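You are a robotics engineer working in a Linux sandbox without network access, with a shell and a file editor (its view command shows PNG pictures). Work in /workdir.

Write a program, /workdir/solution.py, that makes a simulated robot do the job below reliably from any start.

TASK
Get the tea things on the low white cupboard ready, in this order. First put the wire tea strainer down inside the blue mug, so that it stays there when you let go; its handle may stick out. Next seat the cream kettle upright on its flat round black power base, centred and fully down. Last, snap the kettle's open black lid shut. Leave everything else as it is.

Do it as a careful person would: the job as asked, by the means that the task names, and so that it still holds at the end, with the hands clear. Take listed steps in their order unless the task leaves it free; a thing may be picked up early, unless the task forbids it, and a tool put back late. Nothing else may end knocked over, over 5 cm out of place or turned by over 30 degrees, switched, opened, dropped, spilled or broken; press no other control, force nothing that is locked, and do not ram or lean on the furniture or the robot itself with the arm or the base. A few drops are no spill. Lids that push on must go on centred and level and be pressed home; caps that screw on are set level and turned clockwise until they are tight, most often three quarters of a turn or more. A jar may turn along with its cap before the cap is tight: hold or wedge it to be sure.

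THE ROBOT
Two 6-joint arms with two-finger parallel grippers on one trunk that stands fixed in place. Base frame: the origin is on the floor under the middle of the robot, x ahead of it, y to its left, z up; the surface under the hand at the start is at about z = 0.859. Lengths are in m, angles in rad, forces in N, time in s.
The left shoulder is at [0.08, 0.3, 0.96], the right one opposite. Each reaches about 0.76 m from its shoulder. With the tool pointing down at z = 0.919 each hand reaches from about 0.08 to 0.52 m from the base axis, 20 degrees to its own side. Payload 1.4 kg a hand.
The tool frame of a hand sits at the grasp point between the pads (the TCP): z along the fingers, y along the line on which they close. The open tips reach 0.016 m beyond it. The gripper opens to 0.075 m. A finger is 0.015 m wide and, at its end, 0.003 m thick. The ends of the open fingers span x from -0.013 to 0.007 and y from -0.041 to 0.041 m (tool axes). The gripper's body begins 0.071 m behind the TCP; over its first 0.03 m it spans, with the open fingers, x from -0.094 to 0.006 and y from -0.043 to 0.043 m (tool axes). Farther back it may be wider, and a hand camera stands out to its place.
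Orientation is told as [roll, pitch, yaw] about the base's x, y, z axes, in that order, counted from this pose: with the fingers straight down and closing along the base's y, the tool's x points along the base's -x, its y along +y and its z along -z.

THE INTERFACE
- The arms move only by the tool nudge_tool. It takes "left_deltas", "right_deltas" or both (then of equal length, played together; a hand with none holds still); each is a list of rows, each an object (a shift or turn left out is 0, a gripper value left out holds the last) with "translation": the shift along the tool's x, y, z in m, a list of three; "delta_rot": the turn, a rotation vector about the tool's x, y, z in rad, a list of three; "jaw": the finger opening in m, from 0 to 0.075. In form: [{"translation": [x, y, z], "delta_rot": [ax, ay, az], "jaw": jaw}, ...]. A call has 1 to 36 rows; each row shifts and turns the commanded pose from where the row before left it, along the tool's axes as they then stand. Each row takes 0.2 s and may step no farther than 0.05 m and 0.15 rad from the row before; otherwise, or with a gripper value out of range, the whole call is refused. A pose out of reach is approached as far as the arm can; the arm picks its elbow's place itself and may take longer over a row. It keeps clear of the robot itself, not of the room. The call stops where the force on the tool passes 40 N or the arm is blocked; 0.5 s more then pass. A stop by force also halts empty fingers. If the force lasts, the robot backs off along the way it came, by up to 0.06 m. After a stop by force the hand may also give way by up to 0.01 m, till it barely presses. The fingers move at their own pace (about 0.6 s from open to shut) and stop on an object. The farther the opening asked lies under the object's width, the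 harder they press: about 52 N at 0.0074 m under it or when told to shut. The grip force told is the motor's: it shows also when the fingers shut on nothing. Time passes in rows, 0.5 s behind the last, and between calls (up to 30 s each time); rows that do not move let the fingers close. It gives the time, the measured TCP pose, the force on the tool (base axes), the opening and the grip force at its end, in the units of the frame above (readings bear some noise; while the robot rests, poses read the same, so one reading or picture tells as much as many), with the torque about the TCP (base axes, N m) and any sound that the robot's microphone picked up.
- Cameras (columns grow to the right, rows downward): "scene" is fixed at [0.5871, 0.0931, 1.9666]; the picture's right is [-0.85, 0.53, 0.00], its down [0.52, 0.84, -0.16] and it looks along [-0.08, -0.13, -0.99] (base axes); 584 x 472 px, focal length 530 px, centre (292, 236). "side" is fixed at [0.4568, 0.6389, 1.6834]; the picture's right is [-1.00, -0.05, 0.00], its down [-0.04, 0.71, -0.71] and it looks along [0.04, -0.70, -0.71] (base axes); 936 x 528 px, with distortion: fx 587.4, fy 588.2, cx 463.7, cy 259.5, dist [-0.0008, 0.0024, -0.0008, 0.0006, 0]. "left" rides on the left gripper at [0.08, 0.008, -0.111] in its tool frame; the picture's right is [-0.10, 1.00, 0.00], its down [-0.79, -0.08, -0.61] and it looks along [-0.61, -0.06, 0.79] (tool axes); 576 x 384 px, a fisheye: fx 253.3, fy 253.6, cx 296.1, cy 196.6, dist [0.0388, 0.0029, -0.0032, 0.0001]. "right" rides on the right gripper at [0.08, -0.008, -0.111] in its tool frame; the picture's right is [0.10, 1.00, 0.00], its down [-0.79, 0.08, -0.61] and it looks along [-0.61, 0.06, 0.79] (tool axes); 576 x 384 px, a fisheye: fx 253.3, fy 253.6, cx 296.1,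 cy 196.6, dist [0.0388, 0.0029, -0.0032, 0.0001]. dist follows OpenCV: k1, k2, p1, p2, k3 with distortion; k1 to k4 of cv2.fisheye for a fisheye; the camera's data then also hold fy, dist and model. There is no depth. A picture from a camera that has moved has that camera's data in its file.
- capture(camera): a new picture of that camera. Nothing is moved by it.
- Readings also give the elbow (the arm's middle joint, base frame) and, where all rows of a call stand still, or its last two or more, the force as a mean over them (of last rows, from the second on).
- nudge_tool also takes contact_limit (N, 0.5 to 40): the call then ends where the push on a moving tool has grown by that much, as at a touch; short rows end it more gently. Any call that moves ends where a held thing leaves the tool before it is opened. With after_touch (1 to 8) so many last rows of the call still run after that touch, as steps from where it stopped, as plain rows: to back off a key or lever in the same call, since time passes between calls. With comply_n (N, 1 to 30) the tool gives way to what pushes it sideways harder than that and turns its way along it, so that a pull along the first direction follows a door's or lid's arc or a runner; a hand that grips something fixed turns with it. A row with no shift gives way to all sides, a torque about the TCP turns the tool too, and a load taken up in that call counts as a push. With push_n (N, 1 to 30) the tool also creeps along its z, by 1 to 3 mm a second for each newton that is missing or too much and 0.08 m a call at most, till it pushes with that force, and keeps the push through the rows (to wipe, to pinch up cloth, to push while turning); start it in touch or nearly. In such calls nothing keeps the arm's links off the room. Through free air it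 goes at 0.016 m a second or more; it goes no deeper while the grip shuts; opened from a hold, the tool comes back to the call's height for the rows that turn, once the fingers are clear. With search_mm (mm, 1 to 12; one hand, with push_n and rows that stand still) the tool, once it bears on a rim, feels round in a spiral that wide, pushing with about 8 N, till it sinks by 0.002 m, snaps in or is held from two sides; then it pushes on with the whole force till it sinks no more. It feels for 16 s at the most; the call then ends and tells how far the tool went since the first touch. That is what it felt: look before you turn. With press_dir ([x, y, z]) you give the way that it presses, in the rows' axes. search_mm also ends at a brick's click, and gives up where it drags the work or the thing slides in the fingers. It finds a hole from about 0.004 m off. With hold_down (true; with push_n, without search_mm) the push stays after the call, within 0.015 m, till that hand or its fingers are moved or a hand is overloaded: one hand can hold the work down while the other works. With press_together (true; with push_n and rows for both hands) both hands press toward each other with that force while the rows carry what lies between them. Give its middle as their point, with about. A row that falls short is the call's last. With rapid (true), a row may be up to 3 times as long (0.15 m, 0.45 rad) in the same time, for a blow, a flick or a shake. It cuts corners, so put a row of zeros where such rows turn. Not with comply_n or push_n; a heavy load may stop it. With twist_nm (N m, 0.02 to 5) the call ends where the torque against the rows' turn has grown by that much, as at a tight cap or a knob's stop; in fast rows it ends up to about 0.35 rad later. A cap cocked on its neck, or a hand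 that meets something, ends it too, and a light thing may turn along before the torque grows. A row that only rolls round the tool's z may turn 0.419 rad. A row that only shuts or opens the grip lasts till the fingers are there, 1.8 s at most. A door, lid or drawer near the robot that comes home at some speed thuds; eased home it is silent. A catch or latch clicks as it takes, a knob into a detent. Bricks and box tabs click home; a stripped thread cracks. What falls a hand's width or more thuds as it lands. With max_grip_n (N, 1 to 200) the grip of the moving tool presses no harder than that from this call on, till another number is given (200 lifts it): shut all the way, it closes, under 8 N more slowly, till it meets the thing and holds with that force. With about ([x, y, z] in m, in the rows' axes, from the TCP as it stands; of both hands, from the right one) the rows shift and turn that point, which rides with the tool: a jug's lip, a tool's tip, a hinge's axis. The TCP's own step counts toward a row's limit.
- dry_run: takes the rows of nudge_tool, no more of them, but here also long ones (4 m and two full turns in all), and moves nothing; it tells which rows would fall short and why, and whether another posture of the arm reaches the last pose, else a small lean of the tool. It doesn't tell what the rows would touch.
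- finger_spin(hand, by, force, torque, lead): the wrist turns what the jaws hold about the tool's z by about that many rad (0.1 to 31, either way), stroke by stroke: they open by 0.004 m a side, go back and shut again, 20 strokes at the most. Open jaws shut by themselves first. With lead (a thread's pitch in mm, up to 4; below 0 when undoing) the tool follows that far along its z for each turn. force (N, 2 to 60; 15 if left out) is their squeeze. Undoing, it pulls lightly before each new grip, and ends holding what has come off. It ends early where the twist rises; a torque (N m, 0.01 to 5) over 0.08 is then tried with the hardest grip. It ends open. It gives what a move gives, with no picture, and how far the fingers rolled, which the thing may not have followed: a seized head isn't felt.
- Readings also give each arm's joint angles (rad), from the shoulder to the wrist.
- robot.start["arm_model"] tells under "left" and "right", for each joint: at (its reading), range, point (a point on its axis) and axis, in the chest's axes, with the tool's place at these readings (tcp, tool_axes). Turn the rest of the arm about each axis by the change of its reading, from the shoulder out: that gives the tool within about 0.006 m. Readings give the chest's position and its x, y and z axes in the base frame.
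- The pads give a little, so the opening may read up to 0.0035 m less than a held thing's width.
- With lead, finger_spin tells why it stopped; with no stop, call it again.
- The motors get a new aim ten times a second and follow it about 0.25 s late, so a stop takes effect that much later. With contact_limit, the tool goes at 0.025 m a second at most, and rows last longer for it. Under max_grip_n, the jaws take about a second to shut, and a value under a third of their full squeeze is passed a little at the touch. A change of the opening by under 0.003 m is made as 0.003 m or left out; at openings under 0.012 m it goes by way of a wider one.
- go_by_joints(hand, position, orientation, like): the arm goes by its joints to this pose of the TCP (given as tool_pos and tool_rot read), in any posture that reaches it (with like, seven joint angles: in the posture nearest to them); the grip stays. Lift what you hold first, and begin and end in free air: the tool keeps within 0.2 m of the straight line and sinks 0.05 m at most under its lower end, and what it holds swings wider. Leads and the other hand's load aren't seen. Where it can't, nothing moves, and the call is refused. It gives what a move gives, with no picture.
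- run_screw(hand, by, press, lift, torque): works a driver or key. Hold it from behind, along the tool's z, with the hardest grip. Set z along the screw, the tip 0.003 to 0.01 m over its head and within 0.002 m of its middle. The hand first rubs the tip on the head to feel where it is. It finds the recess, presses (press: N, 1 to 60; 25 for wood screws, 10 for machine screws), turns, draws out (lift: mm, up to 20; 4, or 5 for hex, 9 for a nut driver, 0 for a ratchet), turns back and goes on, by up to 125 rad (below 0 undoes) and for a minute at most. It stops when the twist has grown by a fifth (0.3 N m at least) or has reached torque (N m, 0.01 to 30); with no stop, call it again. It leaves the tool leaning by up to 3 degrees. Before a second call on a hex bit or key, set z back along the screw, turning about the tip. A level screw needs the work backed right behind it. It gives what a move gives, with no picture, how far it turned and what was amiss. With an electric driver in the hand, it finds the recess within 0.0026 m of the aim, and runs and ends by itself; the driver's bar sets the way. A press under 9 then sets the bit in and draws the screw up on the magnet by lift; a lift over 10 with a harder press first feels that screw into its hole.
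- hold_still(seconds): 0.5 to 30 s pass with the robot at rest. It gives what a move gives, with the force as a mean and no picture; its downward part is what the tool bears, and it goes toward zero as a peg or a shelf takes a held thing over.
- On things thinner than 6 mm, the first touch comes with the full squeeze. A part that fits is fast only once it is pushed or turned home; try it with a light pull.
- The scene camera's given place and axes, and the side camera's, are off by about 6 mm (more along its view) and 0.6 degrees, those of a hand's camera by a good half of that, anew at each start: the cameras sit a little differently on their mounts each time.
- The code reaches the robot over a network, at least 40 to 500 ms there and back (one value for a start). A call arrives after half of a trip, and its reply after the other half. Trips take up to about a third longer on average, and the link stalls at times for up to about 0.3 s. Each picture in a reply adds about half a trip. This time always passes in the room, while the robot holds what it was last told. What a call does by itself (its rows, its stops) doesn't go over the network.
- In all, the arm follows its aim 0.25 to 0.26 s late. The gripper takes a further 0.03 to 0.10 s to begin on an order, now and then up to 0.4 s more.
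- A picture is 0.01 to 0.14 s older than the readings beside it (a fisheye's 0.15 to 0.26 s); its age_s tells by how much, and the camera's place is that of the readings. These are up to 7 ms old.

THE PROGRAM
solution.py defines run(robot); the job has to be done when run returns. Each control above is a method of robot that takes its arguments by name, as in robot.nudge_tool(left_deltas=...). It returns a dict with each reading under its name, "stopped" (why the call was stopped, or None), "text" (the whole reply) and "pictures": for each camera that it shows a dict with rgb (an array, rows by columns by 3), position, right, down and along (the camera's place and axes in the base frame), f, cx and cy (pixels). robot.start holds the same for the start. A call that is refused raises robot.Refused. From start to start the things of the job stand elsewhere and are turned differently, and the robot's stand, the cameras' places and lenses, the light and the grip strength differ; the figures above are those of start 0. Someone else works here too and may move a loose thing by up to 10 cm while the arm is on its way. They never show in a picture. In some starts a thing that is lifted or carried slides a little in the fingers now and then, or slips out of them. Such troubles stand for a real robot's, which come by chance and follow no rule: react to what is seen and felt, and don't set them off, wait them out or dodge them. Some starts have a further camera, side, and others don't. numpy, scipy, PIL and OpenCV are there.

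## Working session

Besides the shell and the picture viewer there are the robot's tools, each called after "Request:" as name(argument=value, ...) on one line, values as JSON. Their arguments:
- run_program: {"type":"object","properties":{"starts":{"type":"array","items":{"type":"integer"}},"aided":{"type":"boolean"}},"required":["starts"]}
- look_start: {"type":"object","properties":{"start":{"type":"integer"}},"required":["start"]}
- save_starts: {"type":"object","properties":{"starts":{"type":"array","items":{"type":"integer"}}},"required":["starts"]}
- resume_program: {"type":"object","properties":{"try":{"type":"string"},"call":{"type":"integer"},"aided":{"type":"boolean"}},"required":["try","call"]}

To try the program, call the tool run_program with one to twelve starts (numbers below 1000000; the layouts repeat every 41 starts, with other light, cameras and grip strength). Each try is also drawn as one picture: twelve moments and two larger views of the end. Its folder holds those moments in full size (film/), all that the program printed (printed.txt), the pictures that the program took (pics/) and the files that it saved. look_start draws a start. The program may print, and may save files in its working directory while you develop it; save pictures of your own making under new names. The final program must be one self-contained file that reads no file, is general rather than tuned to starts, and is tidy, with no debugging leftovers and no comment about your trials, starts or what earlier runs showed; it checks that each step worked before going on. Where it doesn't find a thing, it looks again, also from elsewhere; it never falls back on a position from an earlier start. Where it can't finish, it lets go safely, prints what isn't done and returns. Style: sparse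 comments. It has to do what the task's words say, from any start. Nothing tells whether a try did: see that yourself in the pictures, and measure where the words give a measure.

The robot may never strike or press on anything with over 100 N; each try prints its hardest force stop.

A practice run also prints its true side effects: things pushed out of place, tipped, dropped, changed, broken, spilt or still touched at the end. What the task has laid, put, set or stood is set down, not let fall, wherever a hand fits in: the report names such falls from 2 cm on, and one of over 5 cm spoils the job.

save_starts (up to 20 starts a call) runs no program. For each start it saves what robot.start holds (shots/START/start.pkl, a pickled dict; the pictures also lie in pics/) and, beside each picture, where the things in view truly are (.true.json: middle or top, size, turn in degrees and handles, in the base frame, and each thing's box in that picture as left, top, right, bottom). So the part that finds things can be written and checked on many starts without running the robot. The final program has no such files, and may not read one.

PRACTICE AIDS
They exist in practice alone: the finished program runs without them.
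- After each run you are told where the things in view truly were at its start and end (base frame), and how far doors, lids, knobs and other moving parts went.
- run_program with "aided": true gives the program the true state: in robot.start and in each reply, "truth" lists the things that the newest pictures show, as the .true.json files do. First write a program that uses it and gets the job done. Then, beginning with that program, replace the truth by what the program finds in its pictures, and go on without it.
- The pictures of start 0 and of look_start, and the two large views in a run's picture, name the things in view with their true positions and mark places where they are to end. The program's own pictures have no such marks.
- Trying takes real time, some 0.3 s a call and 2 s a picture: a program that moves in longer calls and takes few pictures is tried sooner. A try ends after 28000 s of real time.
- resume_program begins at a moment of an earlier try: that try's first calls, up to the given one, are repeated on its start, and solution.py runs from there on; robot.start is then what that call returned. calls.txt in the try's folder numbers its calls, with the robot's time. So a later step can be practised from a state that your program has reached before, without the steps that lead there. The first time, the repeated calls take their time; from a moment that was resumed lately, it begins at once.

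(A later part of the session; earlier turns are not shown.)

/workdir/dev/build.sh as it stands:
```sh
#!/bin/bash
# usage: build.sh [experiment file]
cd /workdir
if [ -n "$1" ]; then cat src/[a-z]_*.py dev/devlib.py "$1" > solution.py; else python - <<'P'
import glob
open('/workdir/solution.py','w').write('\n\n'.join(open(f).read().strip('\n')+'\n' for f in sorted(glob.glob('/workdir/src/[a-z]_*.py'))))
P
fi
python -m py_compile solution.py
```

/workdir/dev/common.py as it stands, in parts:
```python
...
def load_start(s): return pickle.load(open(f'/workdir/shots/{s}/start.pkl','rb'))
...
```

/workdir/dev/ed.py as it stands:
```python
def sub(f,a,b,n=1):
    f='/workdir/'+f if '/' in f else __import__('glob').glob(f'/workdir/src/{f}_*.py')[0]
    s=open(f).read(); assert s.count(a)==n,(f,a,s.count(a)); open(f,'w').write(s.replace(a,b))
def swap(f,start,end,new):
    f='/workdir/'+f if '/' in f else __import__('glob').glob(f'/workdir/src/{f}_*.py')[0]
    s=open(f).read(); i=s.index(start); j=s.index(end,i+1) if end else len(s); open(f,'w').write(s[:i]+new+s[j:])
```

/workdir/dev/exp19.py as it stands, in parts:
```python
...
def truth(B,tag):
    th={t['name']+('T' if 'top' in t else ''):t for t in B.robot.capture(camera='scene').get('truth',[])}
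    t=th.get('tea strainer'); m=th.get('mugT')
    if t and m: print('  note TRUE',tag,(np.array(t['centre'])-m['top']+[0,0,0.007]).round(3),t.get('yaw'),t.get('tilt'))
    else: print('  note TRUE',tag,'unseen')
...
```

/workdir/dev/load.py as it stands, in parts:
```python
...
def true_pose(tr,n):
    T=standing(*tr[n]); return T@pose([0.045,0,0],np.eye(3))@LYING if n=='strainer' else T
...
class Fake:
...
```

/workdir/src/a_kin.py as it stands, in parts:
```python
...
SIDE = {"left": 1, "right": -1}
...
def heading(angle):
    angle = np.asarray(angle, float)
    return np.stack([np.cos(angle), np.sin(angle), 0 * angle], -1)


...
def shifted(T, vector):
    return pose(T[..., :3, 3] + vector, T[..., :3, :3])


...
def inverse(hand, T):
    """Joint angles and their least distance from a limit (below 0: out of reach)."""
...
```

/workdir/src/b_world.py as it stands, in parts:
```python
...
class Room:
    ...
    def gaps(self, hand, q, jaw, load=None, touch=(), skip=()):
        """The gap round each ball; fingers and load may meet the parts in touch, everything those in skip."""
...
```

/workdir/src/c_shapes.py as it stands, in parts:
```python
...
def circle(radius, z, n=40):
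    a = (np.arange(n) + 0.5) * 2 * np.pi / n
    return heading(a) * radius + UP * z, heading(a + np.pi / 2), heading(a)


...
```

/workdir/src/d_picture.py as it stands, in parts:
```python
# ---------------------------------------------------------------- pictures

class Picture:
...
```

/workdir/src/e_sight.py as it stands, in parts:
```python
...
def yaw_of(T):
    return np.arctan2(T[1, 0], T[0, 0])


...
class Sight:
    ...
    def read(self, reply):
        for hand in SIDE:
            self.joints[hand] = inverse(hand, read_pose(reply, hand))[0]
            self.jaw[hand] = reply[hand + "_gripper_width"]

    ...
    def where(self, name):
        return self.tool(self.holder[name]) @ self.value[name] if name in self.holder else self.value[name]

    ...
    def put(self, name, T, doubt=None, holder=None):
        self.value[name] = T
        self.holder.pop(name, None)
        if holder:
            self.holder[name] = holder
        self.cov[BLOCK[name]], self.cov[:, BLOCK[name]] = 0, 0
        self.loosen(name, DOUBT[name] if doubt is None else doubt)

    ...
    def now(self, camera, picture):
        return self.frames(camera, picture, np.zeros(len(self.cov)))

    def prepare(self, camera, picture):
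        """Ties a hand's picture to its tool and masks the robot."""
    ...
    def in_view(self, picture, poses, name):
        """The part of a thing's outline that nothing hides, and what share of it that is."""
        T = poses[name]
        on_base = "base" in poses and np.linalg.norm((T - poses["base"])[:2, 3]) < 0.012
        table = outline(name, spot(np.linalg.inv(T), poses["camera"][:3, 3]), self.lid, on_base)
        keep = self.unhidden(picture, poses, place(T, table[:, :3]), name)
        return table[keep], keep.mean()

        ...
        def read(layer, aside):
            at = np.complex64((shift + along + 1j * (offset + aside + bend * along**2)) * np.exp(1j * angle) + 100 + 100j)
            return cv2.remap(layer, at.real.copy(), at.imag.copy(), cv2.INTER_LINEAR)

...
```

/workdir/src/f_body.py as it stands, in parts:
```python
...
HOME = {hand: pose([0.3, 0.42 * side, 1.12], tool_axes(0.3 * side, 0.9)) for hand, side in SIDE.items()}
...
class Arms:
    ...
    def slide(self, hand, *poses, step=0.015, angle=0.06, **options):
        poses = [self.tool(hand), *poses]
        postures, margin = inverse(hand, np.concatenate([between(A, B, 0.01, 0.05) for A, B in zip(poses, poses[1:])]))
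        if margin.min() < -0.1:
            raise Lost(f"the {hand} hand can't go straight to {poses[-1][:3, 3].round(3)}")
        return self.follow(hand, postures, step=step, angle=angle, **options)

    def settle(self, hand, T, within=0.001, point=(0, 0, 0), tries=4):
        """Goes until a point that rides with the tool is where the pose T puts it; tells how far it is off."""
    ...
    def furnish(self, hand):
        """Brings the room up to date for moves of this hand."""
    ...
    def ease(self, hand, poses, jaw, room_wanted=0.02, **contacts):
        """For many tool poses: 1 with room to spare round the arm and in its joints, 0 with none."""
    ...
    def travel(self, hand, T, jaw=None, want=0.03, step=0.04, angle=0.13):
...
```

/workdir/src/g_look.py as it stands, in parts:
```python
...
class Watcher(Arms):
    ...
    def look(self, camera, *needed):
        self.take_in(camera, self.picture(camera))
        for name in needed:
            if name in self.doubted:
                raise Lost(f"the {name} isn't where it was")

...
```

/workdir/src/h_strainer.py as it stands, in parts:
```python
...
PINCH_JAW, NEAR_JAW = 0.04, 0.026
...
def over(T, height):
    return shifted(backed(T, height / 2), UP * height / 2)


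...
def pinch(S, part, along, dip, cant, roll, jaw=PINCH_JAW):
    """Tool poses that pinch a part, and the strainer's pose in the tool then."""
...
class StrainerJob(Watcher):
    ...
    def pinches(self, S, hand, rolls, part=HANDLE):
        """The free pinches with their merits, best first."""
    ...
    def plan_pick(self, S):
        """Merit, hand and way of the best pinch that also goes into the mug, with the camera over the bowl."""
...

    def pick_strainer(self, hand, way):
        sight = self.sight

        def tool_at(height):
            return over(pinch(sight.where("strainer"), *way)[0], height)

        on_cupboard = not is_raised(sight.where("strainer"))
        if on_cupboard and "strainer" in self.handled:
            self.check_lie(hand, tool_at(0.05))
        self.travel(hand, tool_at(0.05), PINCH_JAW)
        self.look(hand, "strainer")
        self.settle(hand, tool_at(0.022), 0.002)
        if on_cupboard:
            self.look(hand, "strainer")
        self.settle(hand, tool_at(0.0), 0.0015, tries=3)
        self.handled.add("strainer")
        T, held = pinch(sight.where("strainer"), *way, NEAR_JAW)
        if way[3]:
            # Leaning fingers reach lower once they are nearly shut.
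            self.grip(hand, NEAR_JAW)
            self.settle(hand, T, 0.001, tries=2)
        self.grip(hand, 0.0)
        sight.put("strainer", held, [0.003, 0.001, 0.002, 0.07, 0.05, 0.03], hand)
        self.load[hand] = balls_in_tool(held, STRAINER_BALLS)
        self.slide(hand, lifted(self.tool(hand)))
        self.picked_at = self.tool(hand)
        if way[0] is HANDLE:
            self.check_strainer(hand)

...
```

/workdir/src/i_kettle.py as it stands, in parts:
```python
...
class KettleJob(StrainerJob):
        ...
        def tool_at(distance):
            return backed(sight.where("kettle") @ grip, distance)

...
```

```bash
cd /workdir; sed -n 1,201p src/i_kettle.py
```

```text
# ---------------------------------------------------------------- the kettle

KETTLE_CENTRE = (0.005, 0.0, 0.08)
KETTLE_BALLS = np.array([(0, 0, 0.07, 0.078), (0, 0, 0.15, 0.068), (-0.065, 0, 0.185, 0.014), (0.055, -0.095, 0.024, 0.018)]
                        + [(0.056, y, z, 0.03) for y, z in ((0.035, 0.26), (-0.035, 0.26), (0, 0.295))]
                        + [(x, y, 0.02, 0.03) for x, y, _ in circle(0.05, 0, 10)[0]])
HANDLE_JAW = 0.046
WHOLE_KETTLE = ("kettle", "kettle handle", "kettle lid")


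def handle_grip(dip, height=0.124):
    """The tool in the kettle's frame: the fingers take the handle's upright and their tips prop the wall."""
    axes = tool_axes(np.pi, dip)
    return pose([np.interp(height, [0.08, 0.19], [0.0686, 0.0554]), 0, height] - axes @ [-0.008, 0, 0.016], axes)


def way_in(grip):
    """How far back from a grip the fingertips are clear of the handle."""
    return (grip[:3, 3] - [0.1225, 0, grip[2, 3]]) @ grip[:3, 2] + 0.045


def upright(K, height):
    return shifted(standing(K[0, 3], K[1, 3], yaw_of(K)), UP * height)


def hops(*poses):
    return np.concatenate([between(A, B, 0.04, 0.15) for A, B in zip(poses, poses[1:])])


class KettleJob(StrainerJob):
    fouled = False  # The cord lies across the base or props it up.
    base_was = np.full(2, np.inf)

    def carry_height(self):
        return 0.077 if self.fouled else 0.043

    def on_base(self, yaw, height=0.0):
        B = self.sight.where("base")
        return B @ pose(UP * (SEAT + height), turn(np.asarray(yaw - yaw_of(B))[..., None] * UP))

    def rate_carry(self, hand, held, kettles):
        load = balls_in_tool(held, KETTLE_BALLS)
        return self.ease(hand, kettles @ np.linalg.inv(held), 0.025, load=load, touch=("table", "base"), skip=WHOLE_KETTLE)

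    def plan_seat(self, hand, held):
        """Merit of the best turn for the kettle on its base, and that turn."""
        away = self.sight.where("base")[:3, 3] - arm_root(hand)
        turns = np.arange(-0.9, 0.91, 0.1)
        yaws = np.arctan2(away[1], away[0]) + np.pi + turns
        heights = 0.0, self.carry_height() - 0.023
        merit = np.minimum(*(self.rate_carry(hand, held, self.on_base(yaws, height)) for height in heights))
        back = backed(self.on_base(yaws) @ np.linalg.inv(held), 0.075)
        merit = np.minimum(merit, self.ease(hand, back, HANDLE_JAW, skip=WHOLE_KETTLE))
        merit -= 0.3 * np.abs(turns)
        return merit.max(), yaws[merit.argmax()]

    def plan_handle(self, K):
        """Merit, hand and grip of the best hold for carrying a kettle that stands at K."""
        best = (-1.0, None, None)
        for hand in SIDE:
            self.furnish(hand).things["kettle"] = K
            for dip in (0.56, 0.48, 0.4):
                grip = handle_grip(dip)
                tools = np.stack([K @ grip, backed(K @ grip, 0.075)])
                merit = self.ease(hand, tools, HANDLE_JAW, 0.008, skip=("kettle", "kettle handle")).min()
                merit = min(merit, self.plan_seat(hand, np.linalg.inv(grip))[0]) - 1.5 * (0.56 - dip)
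                best = max(best, (merit, hand, grip), key=lambda b: b[0])
        return best

    def rate_turn(self, hand, kettles, grips):
        """For each grip, the ease of turning the kettle up to each of these poses and letting go there."""
        room, ease = self.furnish(hand), []
        gaps = room.distance(place(kettles, KETTLE_BALLS[:, :3]), ("table", *WHOLE_KETTLE)) - KETTLE_BALLS[:, 3]
        gaps = np.minimum(gaps.min(1) - min(gaps[0].min() - 0.005, 0), kettles[:, 0, 3] - room.front - 0.075)
        for K in kettles:
            room.things["kettle"] = K
            tools = np.stack([K @ grips, backed(K @ grips, 0.045)])
            ease.append(self.ease(hand, tools, HANDLE_JAW, 0.008, skip=("kettle handle",)))
        on_way, clear_of = np.moveaxis(ease, 1, 0)
        on_way = np.minimum.accumulate(np.minimum(on_way, gaps[:, None] / 0.01))
        return np.minimum(on_way, np.minimum(clear_of, clear_of[0]))

    def plan_turn(self):
        """Hand, grip and way for turning the kettle on the cupboard, by its handle, which is taken from the side."""
        K, best = self.sight.where("kettle"), (-9.0, None)
        skews, dips, heights = combinations(np.arange(-0.3, 0.41, 0.1), np.arange(0.1, 0.7, 0.1), [0.1, 0.125])
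        for hand, side in SIDE.items():
            grips = pose(0.1225 * X_AXIS + UP * heights[:, None], tool_axes(side * (skews - np.pi / 2), dips))
            angles = np.arange(0, min(side * (np.pi - yaw_of(K)) % (2 * np.pi), 2.5), 0.15)[:, None]
            for shift in [np.zeros(3), *circle(0.025, 0, 8)[0]]:
                kettles = shifted(K @ pose(np.zeros(3), turn(side * angles * UP)), shift * np.minimum(angles / 0.6, 1))
                ease = self.rate_turn(hand, kettles, grips)
                merit = np.where((ease > 0.15) & (angles > 0.3), np.minimum(ease, 0.8) + 0.5 * angles, -99)
                step, i = np.unravel_index(merit.argmax(), merit.shape)
                merit = merit[step, i] - 4 * np.linalg.norm(shift) + max(self.plan_handle(kettles[step])[0], 0)
                best = max(best, (merit, (hand, grips[i], kettles[1:step + 1])), key=lambda b: b[0])
        if best[1] is None:
            raise Trouble("the kettle's handle is out of reach")
        return best[1]

    def plan_carry(self, hand, start, goal):
        self.furnish(hand)
        held, middle, best = self.sight.value["kettle"], shifted(goal, (start - goal)[:3, 3] / 2), (-9.0, None)
        for width in np.linspace(0, 1, 60):
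            d = self.rng.normal(size=3) * width
            via = middle @ pose(0.07 * d * [1, 1, 0], turn(UP * (0.3 * d[2] + wrap(yaw_of(start) - yaw_of(goal)) / 2)))
            path = hops(start, via, goal) if width else hops(start, goal)
            merit = self.rate_carry(hand, held, path)
            best = max(best, (0.7 * merit.min() + 0.3 * merit.mean() - 0.02 * len(path), path), key=lambda b: b[0])
        return best[1]

    def take_handle(self, hand, grip):
        sight = self.sight

        def tool_at(distance):
            return backed(sight.where("kettle") @ grip, distance)

        self.go_home(other(hand))
        self.furnish(hand)
        near = way_in(grip)
        far = max(near + 0.035, near, key=lambda distance: min(self.ease(hand, tool_at(distance)[None], HANDLE_JAW)[0], 0.5))
        self.travel(hand, tool_at(far), HANDLE_JAW)
        self.look(hand, "kettle")
        self.settle(hand, tool_at(near), 0.002)
        self.look(hand, "kettle")
        self.handled.add("kettle")
        self.slide(hand, tool_at(0.007))
        self.settle(hand, tool_at(0.0), tries=2)
        self.grip(hand, 0.0)
        sight.loosen("kettle", [0.002, 0.002, 0.001, 0.01, 0.01, 0.03])
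        self.look(hand)
        sight.hand_over("kettle", hand, [0.001] * 3 + [0.01] * 3)
        self.load[hand] = balls_in_tool(sight.value["kettle"], KETTLE_BALLS)
        self.weight, self.bias, self.hold = 0.0, np.zeros(6), sight.jaw[hand]
        if "kettle" in self.doubted or not 0.014 < sight.jaw[hand] < 0.027:
            raise Lost("the kettle's handle isn't in the fingers")

    def aim_past(self, hand, K):
        """Aims the joints past the kettle's pose K by as much as they give under its weight and their friction."""
        sight = self.sight
        held, slack = sight.value["kettle"], SLACK + self.weight * SLACK_PER_NEWTON
        q = inverse(hand, K @ np.linalg.inv(held))[0] - sight.value[hand + " joints"]
        way = np.clip((q - sight.joints[hand]) / 0.003, -1, 1)
        return self.command(hand, q + self.weight * sag(hand, q, spot(held, KETTLE_CENTRE)) + self.bias + 0.85 * slack * way)

    def bear(self, hand, K, hanging=True):
        """Takes the kettle toward K; while it hangs free, the joints' lag tells its weight."""
        sight = self.sight
        before = sight.joints[hand]
        stopped = self.aim_past(hand, K)
        if stopped or abs(sight.jaw[hand] - self.hold) > 0.002:
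            self.doubted.add("kettle")
            raise Lost(f"the kettle can't be carried on: {stopped or 'it has slipped in the fingers'}")
        if hanging:
            give = sag(hand, sight.joints[hand], spot(sight.value["kettle"], KETTLE_CENTRE))
            moved, slack = sight.joints[hand] - before, SLACK + self.weight * SLACK_PER_NEWTON
            rest = self.lag(hand) - self.weight * give - self.bias
            rest -= np.where(np.abs(moved) > 0.002, slack * np.sign(moved), np.clip(rest, -slack, slack))
            more = (rest * give / slack**2).sum() / (give**2 / slack**2).sum()
            more = np.clip(more, -0.5, 0.5)
            self.weight += more
            self.bias = np.clip(self.bias + 0.7 * (rest - more * give), -0.025, 0.025)

    def check_kettle(self, hand, *needed):
        sight = self.sight
        sight.loosen("kettle", [0.001, 0.001, 0.002, 0.02, 0.04, 0.02], (0.11, 0, 0.16))
        sight.loosen(hand + " joints", [0.003, 0.006, 0.006, 0.006, 0.005, 0.005])
        self.look(hand, "kettle", *needed)

    def lift_kettle(self, hand):
        sight = self.sight
        K = sight.where("kettle")
        goal = upright(K, K[2, 3] - TABLE + 0.022)
        for self.weight in (3.5, 7.0):
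            self.bear(hand, shifted(K, 0.001 * self.weight * UP), hanging=False)
        for self.weight in np.arange(9.0, 16.0, 1.0):
            self.bear(hand, goal, hanging=False)
            self.check_kettle(hand)
            K = sight.where("kettle")
            if K[2, 3] - 0.078 * np.sin(tilt_of(K)) > goal[2, 3] - 0.014:
                return
        raise Lost("the kettle doesn't come up")

    def seating(self):
        """How far the kettle is off the middle of its base, how far above its seat, and how much it leans."""
        K = np.linalg.inv(self.sight.where("base")) @ self.sight.where("kettle")
        return np.linalg.norm(K[:2, 3]), K[2, 3] - SEAT, tilt_of(K)

    def kettle_is_seated(self, lenience):
        """A kettle that has caught on the base's rim stands some millimetres high or leans by a few degrees."""
        off, above, lean = self.seating()
        down = above < 0.013 if self.fouled else max(above, 0) / 0.0033 + lean / 0.043 < 1.25 + 0.45 * lenience
        return off < 0.003 * (1 + lenience + self.fouled) and down and not self.doubted & {"kettle", "base"}

    def base_from_above(self):
        poses = self.sight.now("scene", self.last["scene"])
        return (np.linalg.inv(poses["camera"]) @ poses["base"])[:2, 3]

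    def base_has_moved(self):
        return "base" in self.doubted or np.linalg.norm(self.base_from_above() - self.base_was) > 0.018
```

```bash
cd /workdir; sed -n 262,420p src/i_kettle.py
```

```text
                miss = np.linalg.norm(self.seat_error() - allowance)
                if miss < 0.0025:
                    break
            if miss > 0.008:
                raise Lost("the kettle can't be centred over the base")
            weight = self.weight
            for height in np.linspace(hover - 0.008, 0.002, round(hover / 0.01)):
                self.bear(hand, shifted(self.on_base(yaw, height), allowance), hanging=False)
            self.weight = 0.65 * weight
            self.bear(hand, shifted(self.on_base(yaw), allowance), hanging=False)
            self.check_kettle(hand, "base")
            self.look("scene")
            if attempt == 3 or propped or self.kettle_is_seated(0.0):
                return
            allowance -= 0.5 * np.clip(self.seat_error(), -0.005, 0.005)
            self.weight = weight
            self.bear(hand, self.on_base(yaw, hover + 0.008), hanging=False)

    def bring_to_base(self, hand):
        sight = self.sight
        origin = sight.where("kettle")
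        self.look("scene")
        if self.base_has_moved():
            raise Lost("the base has moved")
        self.lift_kettle(hand)
        try:
            if self.seating()[0] > 0.015:
                self.furnish(hand)
                self.carry(hand, self.on_base(self.plan_seat(hand, sight.value["kettle"])[1]), outward=True)
            self.lower_on_base(hand)
        except Lost:
            if "kettle" not in self.doubted:
                self.carry(hand, origin, outward=False)
            raise
        finally:
            self.watched.add("base")

    def turn_kettle(self, hand, kettles):
        for part in np.array_split(kettles, 1 + len(kettles) // 5):
            stopped = self.slide(hand, *part @ np.linalg.inv(self.sight.value["kettle"]))
            if stopped:
                raise Lost(f"the kettle doesn't turn: {stopped}")
            self.sight.loosen("kettle", [0.002, 0.002, 0.002, 0.02, 0.02, 0.1], (0.1225, 0, 0.11))
            self.check_kettle(hand)

    def set_kettle_down(self, hand):
        """Lets the kettle down where it is, hands its weight over and draws back."""
        sight = self.sight
        K, flex = sight.where("kettle"), self.weight * FLEX_PER_NEWTON
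        if not self.kettle_is_seated(1.0):
            K = kettle_at_rest(upright(K, 0.0), sight.where("base"))
        way_down = [(T, 1.0) for T in between(sight.where("kettle"), K, 0.018, 0.1)[:-1]]
        for T, share in way_down + [(K, 0.85), (K, 0.55), (K, 0.0)]:
            self.weight, self.bias = share * self.weight, share * self.bias
            if sight.jaw[hand] > 0.012:
                self.aim_past(hand, T)
        self.command(hand, sight.joints[hand])
        back = way_in(np.linalg.inv(sight.value["kettle"])) + 0.005
        self.let_go(hand, "kettle", HANDLE_JAW)
        sight.value[hand + " joints"] = sight.value[hand + " joints"] - flex
        sight.loosen(hand + " joints", [0.003, 0.008, 0.008, 0.008, 0.005, 0.005])
        sight.loosen("kettle", [0.002, 0.002, 0.004, 0.02, 0.02, 0.02])
        self.slide(hand, backed(self.tool(hand), back))
        self.look(hand)
        self.look("scene")

    def move_kettle(self):
        """Carries the kettle to its base, or turns it first if its handle can't be taken for that."""
        merit, hand, grip = self.plan_handle(self.sight.where("kettle"))
        if merit < 0.1:
            hand, grip, way_round = self.plan_turn()
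        try:
            self.take_handle(hand, grip)
            if merit < 0.1:
                self.turn_kettle(hand, way_round)
            else:
                self.bring_to_base(hand)
        finally:
            if "kettle" in self.sight.holder:
                self.set_kettle_down(hand)

    def seat_kettle(self):
        for attempt in range(8):
            try:
                self.find("kettle", "base", "mug", "blender")
                if self.kettle_is_seated(0.1 + 0.15 * attempt):
                    return
                if self.base_has_moved():
                    self.size_up_base()
                self.move_kettle()
            except Lost as reason:
                print(f"Trying again: {reason}.")
        if not self.kettle_is_seated(1.3):
            raise Trouble("the kettle isn't seated on its base")

    def put_kettle_on_base(self):
        self.find("base")
        self.fouled = self.sight.cord_across_base(self.last["scene"])
        self.seat_kettle()
        if self.fouled:
            print("The base's cord is in the way, so the kettle may not sit level and fully down.")
```

```bash
cd /workdir; python - <<'P'
import sys
sys.path.insert(0,'dev')
from ed import *
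sub('h','''    def pick_strainer(self, hand, way):
''','''    def first_stop(self, hand, T):
        """Until its camera has looked, a hand may be some centimetres off; it stops where there is room for that."""
        shifts = np.vstack([np.zeros(3), circle(0.02, 0.01, 12)[0], circle(0.035, 0.015, 12)[0]])
        shifts = shifts[shifts @ heading(yaw_of(self.sight.where("strainer"))) > -0.006]
        self.furnish(hand)
        merit = self.ease(hand, shifted(T, shifts), PINCH_JAW, 0.035, skip=("table", "strainer"))
        return shifted(T, shifts[np.argmax(merit - 6 * np.linalg.norm(shifts, axis=1))])

    def pick_strainer(self, hand, way):
''')
sub('h','''        self.travel(hand, tool_at(0.05), PINCH_JAW)
        self.look(hand, "strainer")
        self.settle(hand, tool_at(0.022), 0.002)
''','''        self.travel(hand, tool_at(0.05) if hand in self.last else self.first_stop(hand, tool_at(0.05)), PINCH_JAW)
        self.look(hand, "strainer")
        self.slide(hand, tool_at(0.04))
        self.settle(hand, tool_at(0.022), 0.002)
''')
P
dev/build.sh; cat dev/t_plan.py | head -50; ls shots | wc -l; sed -n 1,40p dev/load.py
```

```text
exec(open('/workdir/dev/load.py').read())
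from multiprocessing import Pool
class Fake:
    def __init__(s,st): s.start=st
def job(s,cls):
    B=cls(Fake(load_start(s))); tr=truth(s)
    for n in tr: B.sight.put(n,true_pose(tr,n))
    for h in SIDE: B.sight.joints[h]=inverse(h,HOME[h])[0]
    B.doubted=set(); return B
def one(s):
    B=job(s,StrainerJob); S=B.sight.where('strainer'); t=time.time(); m,h,w=B.plan_pick(S); o=f'{s:2d} yaw{np.degrees(yaw_of(S)):4.0f} m{m:.2f}'
    if h: o+=f' {h[0]} {w[:3].round(2)}'
    if m<0.35:
        m,h,w=max([(m,h,w) for h in SIDE for m,w in B.pinches(S,h,[0,np.pi])[:1]],key=lambda o:o[0]); T,held=pinch(S,*w); B.sight.joints[h]=inverse(h,T)[0]; m2,T2=B.plan_lay(h,held)
        o+=f' TURN {m:.2f} {h[0]} {w.round(2)} {m2:.2f} {(T2@held)[:2,3].round(2)} {yaw_of(T2@held):.1f}'
    return o+f' {time.time()-t:.0f}s'
if __name__=='__main__':
    R=Pool(2).map(one,list(map(int,sys.argv[1:])) or range(40),1)
    for a,b in zip(R[::2],R[1::2]): print(a.ljust(50),b)
53
import sys,time; sys.path[:0]=['/workdir/dev']
from common import *
for _f in sorted(glob.glob('/workdir/src/[a-y]_*.py')): exec(compile(open(_f).read(),_f,'exec'))
def draw(sight,camera,pic,k=1.5,names=None):
    im=cv2.resize((255*(pic.data['rgb']/255.)**0.7).astype('u1'),None,fx=k,fy=k,interpolation=cv2.INTER_CUBIC); poses=sight.now(camera,pic)
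    for n in names or THINGS:
        if n not in poses: continue
        t=sight.in_view(pic,poses,n)[0]
        if len(t)<2: continue
        uv,nn=pic.project(np.linalg.inv(poses['camera'])@poses[n],t); d,q=pic.nearest_edges(uv,nn,t[:,9],2)
        for u,dd,qq in zip(uv,d,q): cv2.circle(im,tuple(np.round((u+0.5)*k-0.5).astype(int)),1,(0,255,0) if qq>0.3 and abs(dd)<1.3 else (255,0,0),-1)
    return im[::-1,::-1].copy() if pic.fisheye else im
def sheet(ims,nc,out='/tmp/m1.png'):
    H=max(i.shape[0] for i in ims);W=max(i.shape[1] for i in ims); M=np.zeros((-(-len(ims)//nc)*H,nc*W,3),'u1')
    for k,i in enumerate(ims): M[k//nc*H:k//nc*H+i.shape[0],k%nc*W:k%nc*W+i.shape[1]]=i
    cv2.imwrite(out,M[...,::-1])
def true_pose(tr,n):
    T=standing(*tr[n]); return T@pose([0.045,0,0],np.eye(3))@LYING if n=='strainer' else T
def replay(run,k):
    camera,data,pre=pickle.load(open(sorted(glob.glob(f'/workdir/runs/{run}*'),key=len)[0]+f'/p{k:02d}.pkl','rb'))
    S=Sight(); S.restore(pre[0]); S.holder,S.joints,S.jaw,S.lid=pre[1:5]; p=Picture(data); S.prepare(camera,p); S.doubted=pre[5]
    return S,camera,p
def rectify(S,camera,p,T,xs,ys,px=0.00025):
    X,Y=np.meshgrid(np.arange(*xs,px),np.arange(*ys,px)); P=np.stack([X,Y,0*X],-1).reshape(-1,3)
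    uv=p.pixels(place(np.linalg.inv(S.now(camera,p)['camera'])@T,P)).reshape(X.shape+(2,)).astype('f4')
    return cv2.remap((255*(p.data['rgb']/255.)**0.7).astype('u1'),uv,None,cv2.INTER_CUBIC)
class Fake:
    def __init__(s,st): s.start=st
def rejob(run,k,cls=None):
    S,c,p=replay(run,k); S.update(c,p,[n for n in THINGS if n not in S.doubted]); B=(cls or Job)(Fake(load_start(0))); B.sight=S; B.doubted=set(); B.last[c]=p
    for n,h in S.holder.items(): B.load[h]=balls_in_tool(S.value[n],STRAINER_BALLS if n=='strainer' else KETTLE_BALLS)
    return B
def parts(B,hand,q,jaw,load=None):
    c,r=robot_balls(hand,q,jaw,load); allp=("kettle","kettle handle","kettle lid","mug","base","strainer","blender"); o={}
    g=B.room.distance(c,allp+('table',))-r; o['room']=(round(g.min(),3),int(g.argmin())); o['table']=round((c[:,2]-r-TABLE).min(),3)
    for n in allp:
        T=B.room.things.get(n.split()[0])
        if T is not None:
            g=from_part(n,(c-T[:3,3])@T[:3,:3])-r
            if g.min()<0.03: o[n]=(round(g.min(),3),int(g.argmin()))
```

```bash
cd /workdir; python - <<'P'
import sys
sys.path.insert(0,'dev')
from ed import *
sub('h','''        self.slide(hand, tool_at(0.04))
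''','''        self.slide(hand, tool_at(0.04), tool_at(0.022))
''')
P
dev/build.sh; cat > dev/t_first.py <<'P'
exec(open('/workdir/dev/load.py').read())
from multiprocessing import Pool
def one(s):
    st=load_start(s); B=StrainerJob(Fake(st)); tr=truth(s)
    for n in tr: B.sight.put(n,true_pose(tr,n))
    B.doubted=set(); pics={}
    for h in SIDE:
        pics[h]=Picture(st['pictures'][h]); B.sight.prepare(h,pics[h])
    for h in SIDE: B.sight.joints[h]=inverse(h,HOME[h])[0]
    S=B.sight.where('strainer'); m,h,w=B.plan_pick(S)
    if m<0.35: m,h,w=max([(m,h,w) for h in SIDE for m,w in B.pinches(S,h,[0,np.pi])[:1]],key=lambda o:o[0])
    T=over(pinch(S,*w)[0],0.05); F=B.first_stop(h,T); o=f'{s:3d} {h[0]} roll{w[4]:.0f} shift {((F-T)[:3,3]*1000).round()}'
    for X in (T,F):
        B.furnish(h); q=inverse(h,X)[0]; B.sight.joints[h]=q
        g=B.room.gaps(h,q,PINCH_JAW,skip=('table','strainer')).min()
        o+=f' | gap {g*1000:.0f} view {B.sight.in_view(pics[h],B.sight.now(h,pics[h]),"strainer")[1]:.2f}'
    return o
if __name__=='__main__':
    import os
    for r in Pool(2).map(one,sorted(int(d) for d in os.listdir('shots') if d.isdigit())[:41],1): print(r)
P
timeout 500 python dev/t_first.py
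```

```text
  0 r roll3 shift [-14. -14.  10.] | gap 18 view 0.70 | gap 33 view 0.77
  1 r roll3 shift [ -5. -19.  10.] | gap 16 view 0.79 | gap 35 view 0.99
  2 r roll3 shift [0. 0. 0.] | gap 51 view 0.76 | gap 51 view 0.76
  3 r roll3 shift [ -5. -19.  10.] | gap 21 view 0.74 | gap 39 view 0.96
  4 r roll3 shift [0. 0. 0.] | gap 47 view 0.77 | gap 47 view 0.77
  5 r roll0 shift [-5. 19. 10.] | gap 24 view 1.00 | gap 46 view 0.91
  6 r roll3 shift [0. 0. 0.] | gap 46 view 0.76 | gap 46 view 0.76
  7 r roll3 shift [-14. -14.  10.] | gap 22 view 0.77 | gap 36 view 0.86
  8 r roll3 shift [0. 0. 0.] | gap 36 view 0.76 | gap 36 view 0.76
  9 r roll3 shift [-14. -14.  10.] | gap 20 view 0.65 | gap 36 view 0.78
 10 r roll3 shift [-5. 19. 10.] | gap 28 view 0.86 | gap 39 view 1.00
 11 r roll3 shift [-14. -14.  10.] | gap 27 view 0.76 | gap 42 view 0.85
 12 r roll3 shift [-14.  14.  10.] | gap 28 view 0.86 | gap 42 view 1.00
 13 r roll3 shift [0. 0. 0.] | gap 50 view 0.78 | gap 50 view 0.78
 14 r roll3 shift [-14. -14.  10.] | gap 27 view 0.76 | gap 42 view 0.85
 15 r roll3 shift [0. 0. 0.] | gap 33 view 0.86 | gap 33 view 0.86
 16 r roll3 shift [-19.  -5.  10.] | gap 22 view 0.70 | gap 33 view 0.66
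 17 r roll3 shift [-19.   5.  10.] | gap 16 view 0.76 | gap 35 view 0.80
 18 r roll3 shift [0. 0. 0.] | gap 42 view 0.76 | gap 42 view 0.76
 19 r roll3 shift [-19.  -5.  10.] | gap 28 view 0.72 | gap 35 view 0.73
 20 r roll3 shift [ 5. 19. 10.] | gap 29 view 0.69 | gap 44 view 0.86
 21 r roll3 shift [0. 0. 0.] | gap 31 view 0.76 | gap 31 view 0.76
 22 r roll3 shift [-14.  14.  10.] | gap 22 view 0.68 | gap 44 view 0.84
 23 r roll3 shift [ -5. -19.  10.] | gap 18 view 0.77 | gap 37 view 0.92
 24 r roll3 shift [0. 0. 0.] | gap 31 view 0.86 | gap 31 view 0.86
 25 r roll3 shift [-14.  14.  10.] | gap 26 view 0.93 | gap 35 view 1.00
 26 r roll3 shift [0. 0. 0.] | gap 43 view 0.73 | gap 43 view 0.73
 27 r roll3 shift [-14. -14.  10.] | gap 26 view 0.76 | gap 41 view 0.85
 28 r roll3 shift [-14. -14.  10.] | gap 24 view 0.70 | gap 41 view 0.73
 29 r roll3 shift [-19.   5.  10.] | gap 27 view 0.70 | gap 45 view 0.64
 30 r roll3 shift [0. 0. 0.] | gap 31 view 0.72 | gap 31 view 0.72
 31 r roll3 shift [0. 0. 0.] | gap 43 view 0.70 | gap 43 view 0.70
 32 r roll3 shift [-5. 19. 10.] | gap 16 view 0.71 | gap 37 view 0.93
 33 r roll3 shift [0. 0. 0.] | gap 40 view 0.77 | gap 40 view 0.77
 34 r roll3 shift [-14. -14.  10.] | gap 28 view 0.77 | gap 43 view 0.86
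 35 r roll3 shift [-14. -14.  10.] | gap 22 view 0.76 | gap 36 view 0.85
 36 r roll3 shift [0. 0. 0.] | gap 43 view 0.76 | gap 43 view 0.76
 37 r roll3 shift [0. 0. 0.] | gap 45 view 0.72 | gap 45 view 0.72
 38 r roll3 shift [-19.   5.  10.] | gap 18 view 0.87 | gap 39 view 0.86
 39 r roll3 shift [0. 0. 0.] | gap 44 view 0.68 | gap 44 view 0.68
866 r roll0 shift [-5. 19. 10.] | gap 24 view 1.00 | gap 46 view 0.90
```

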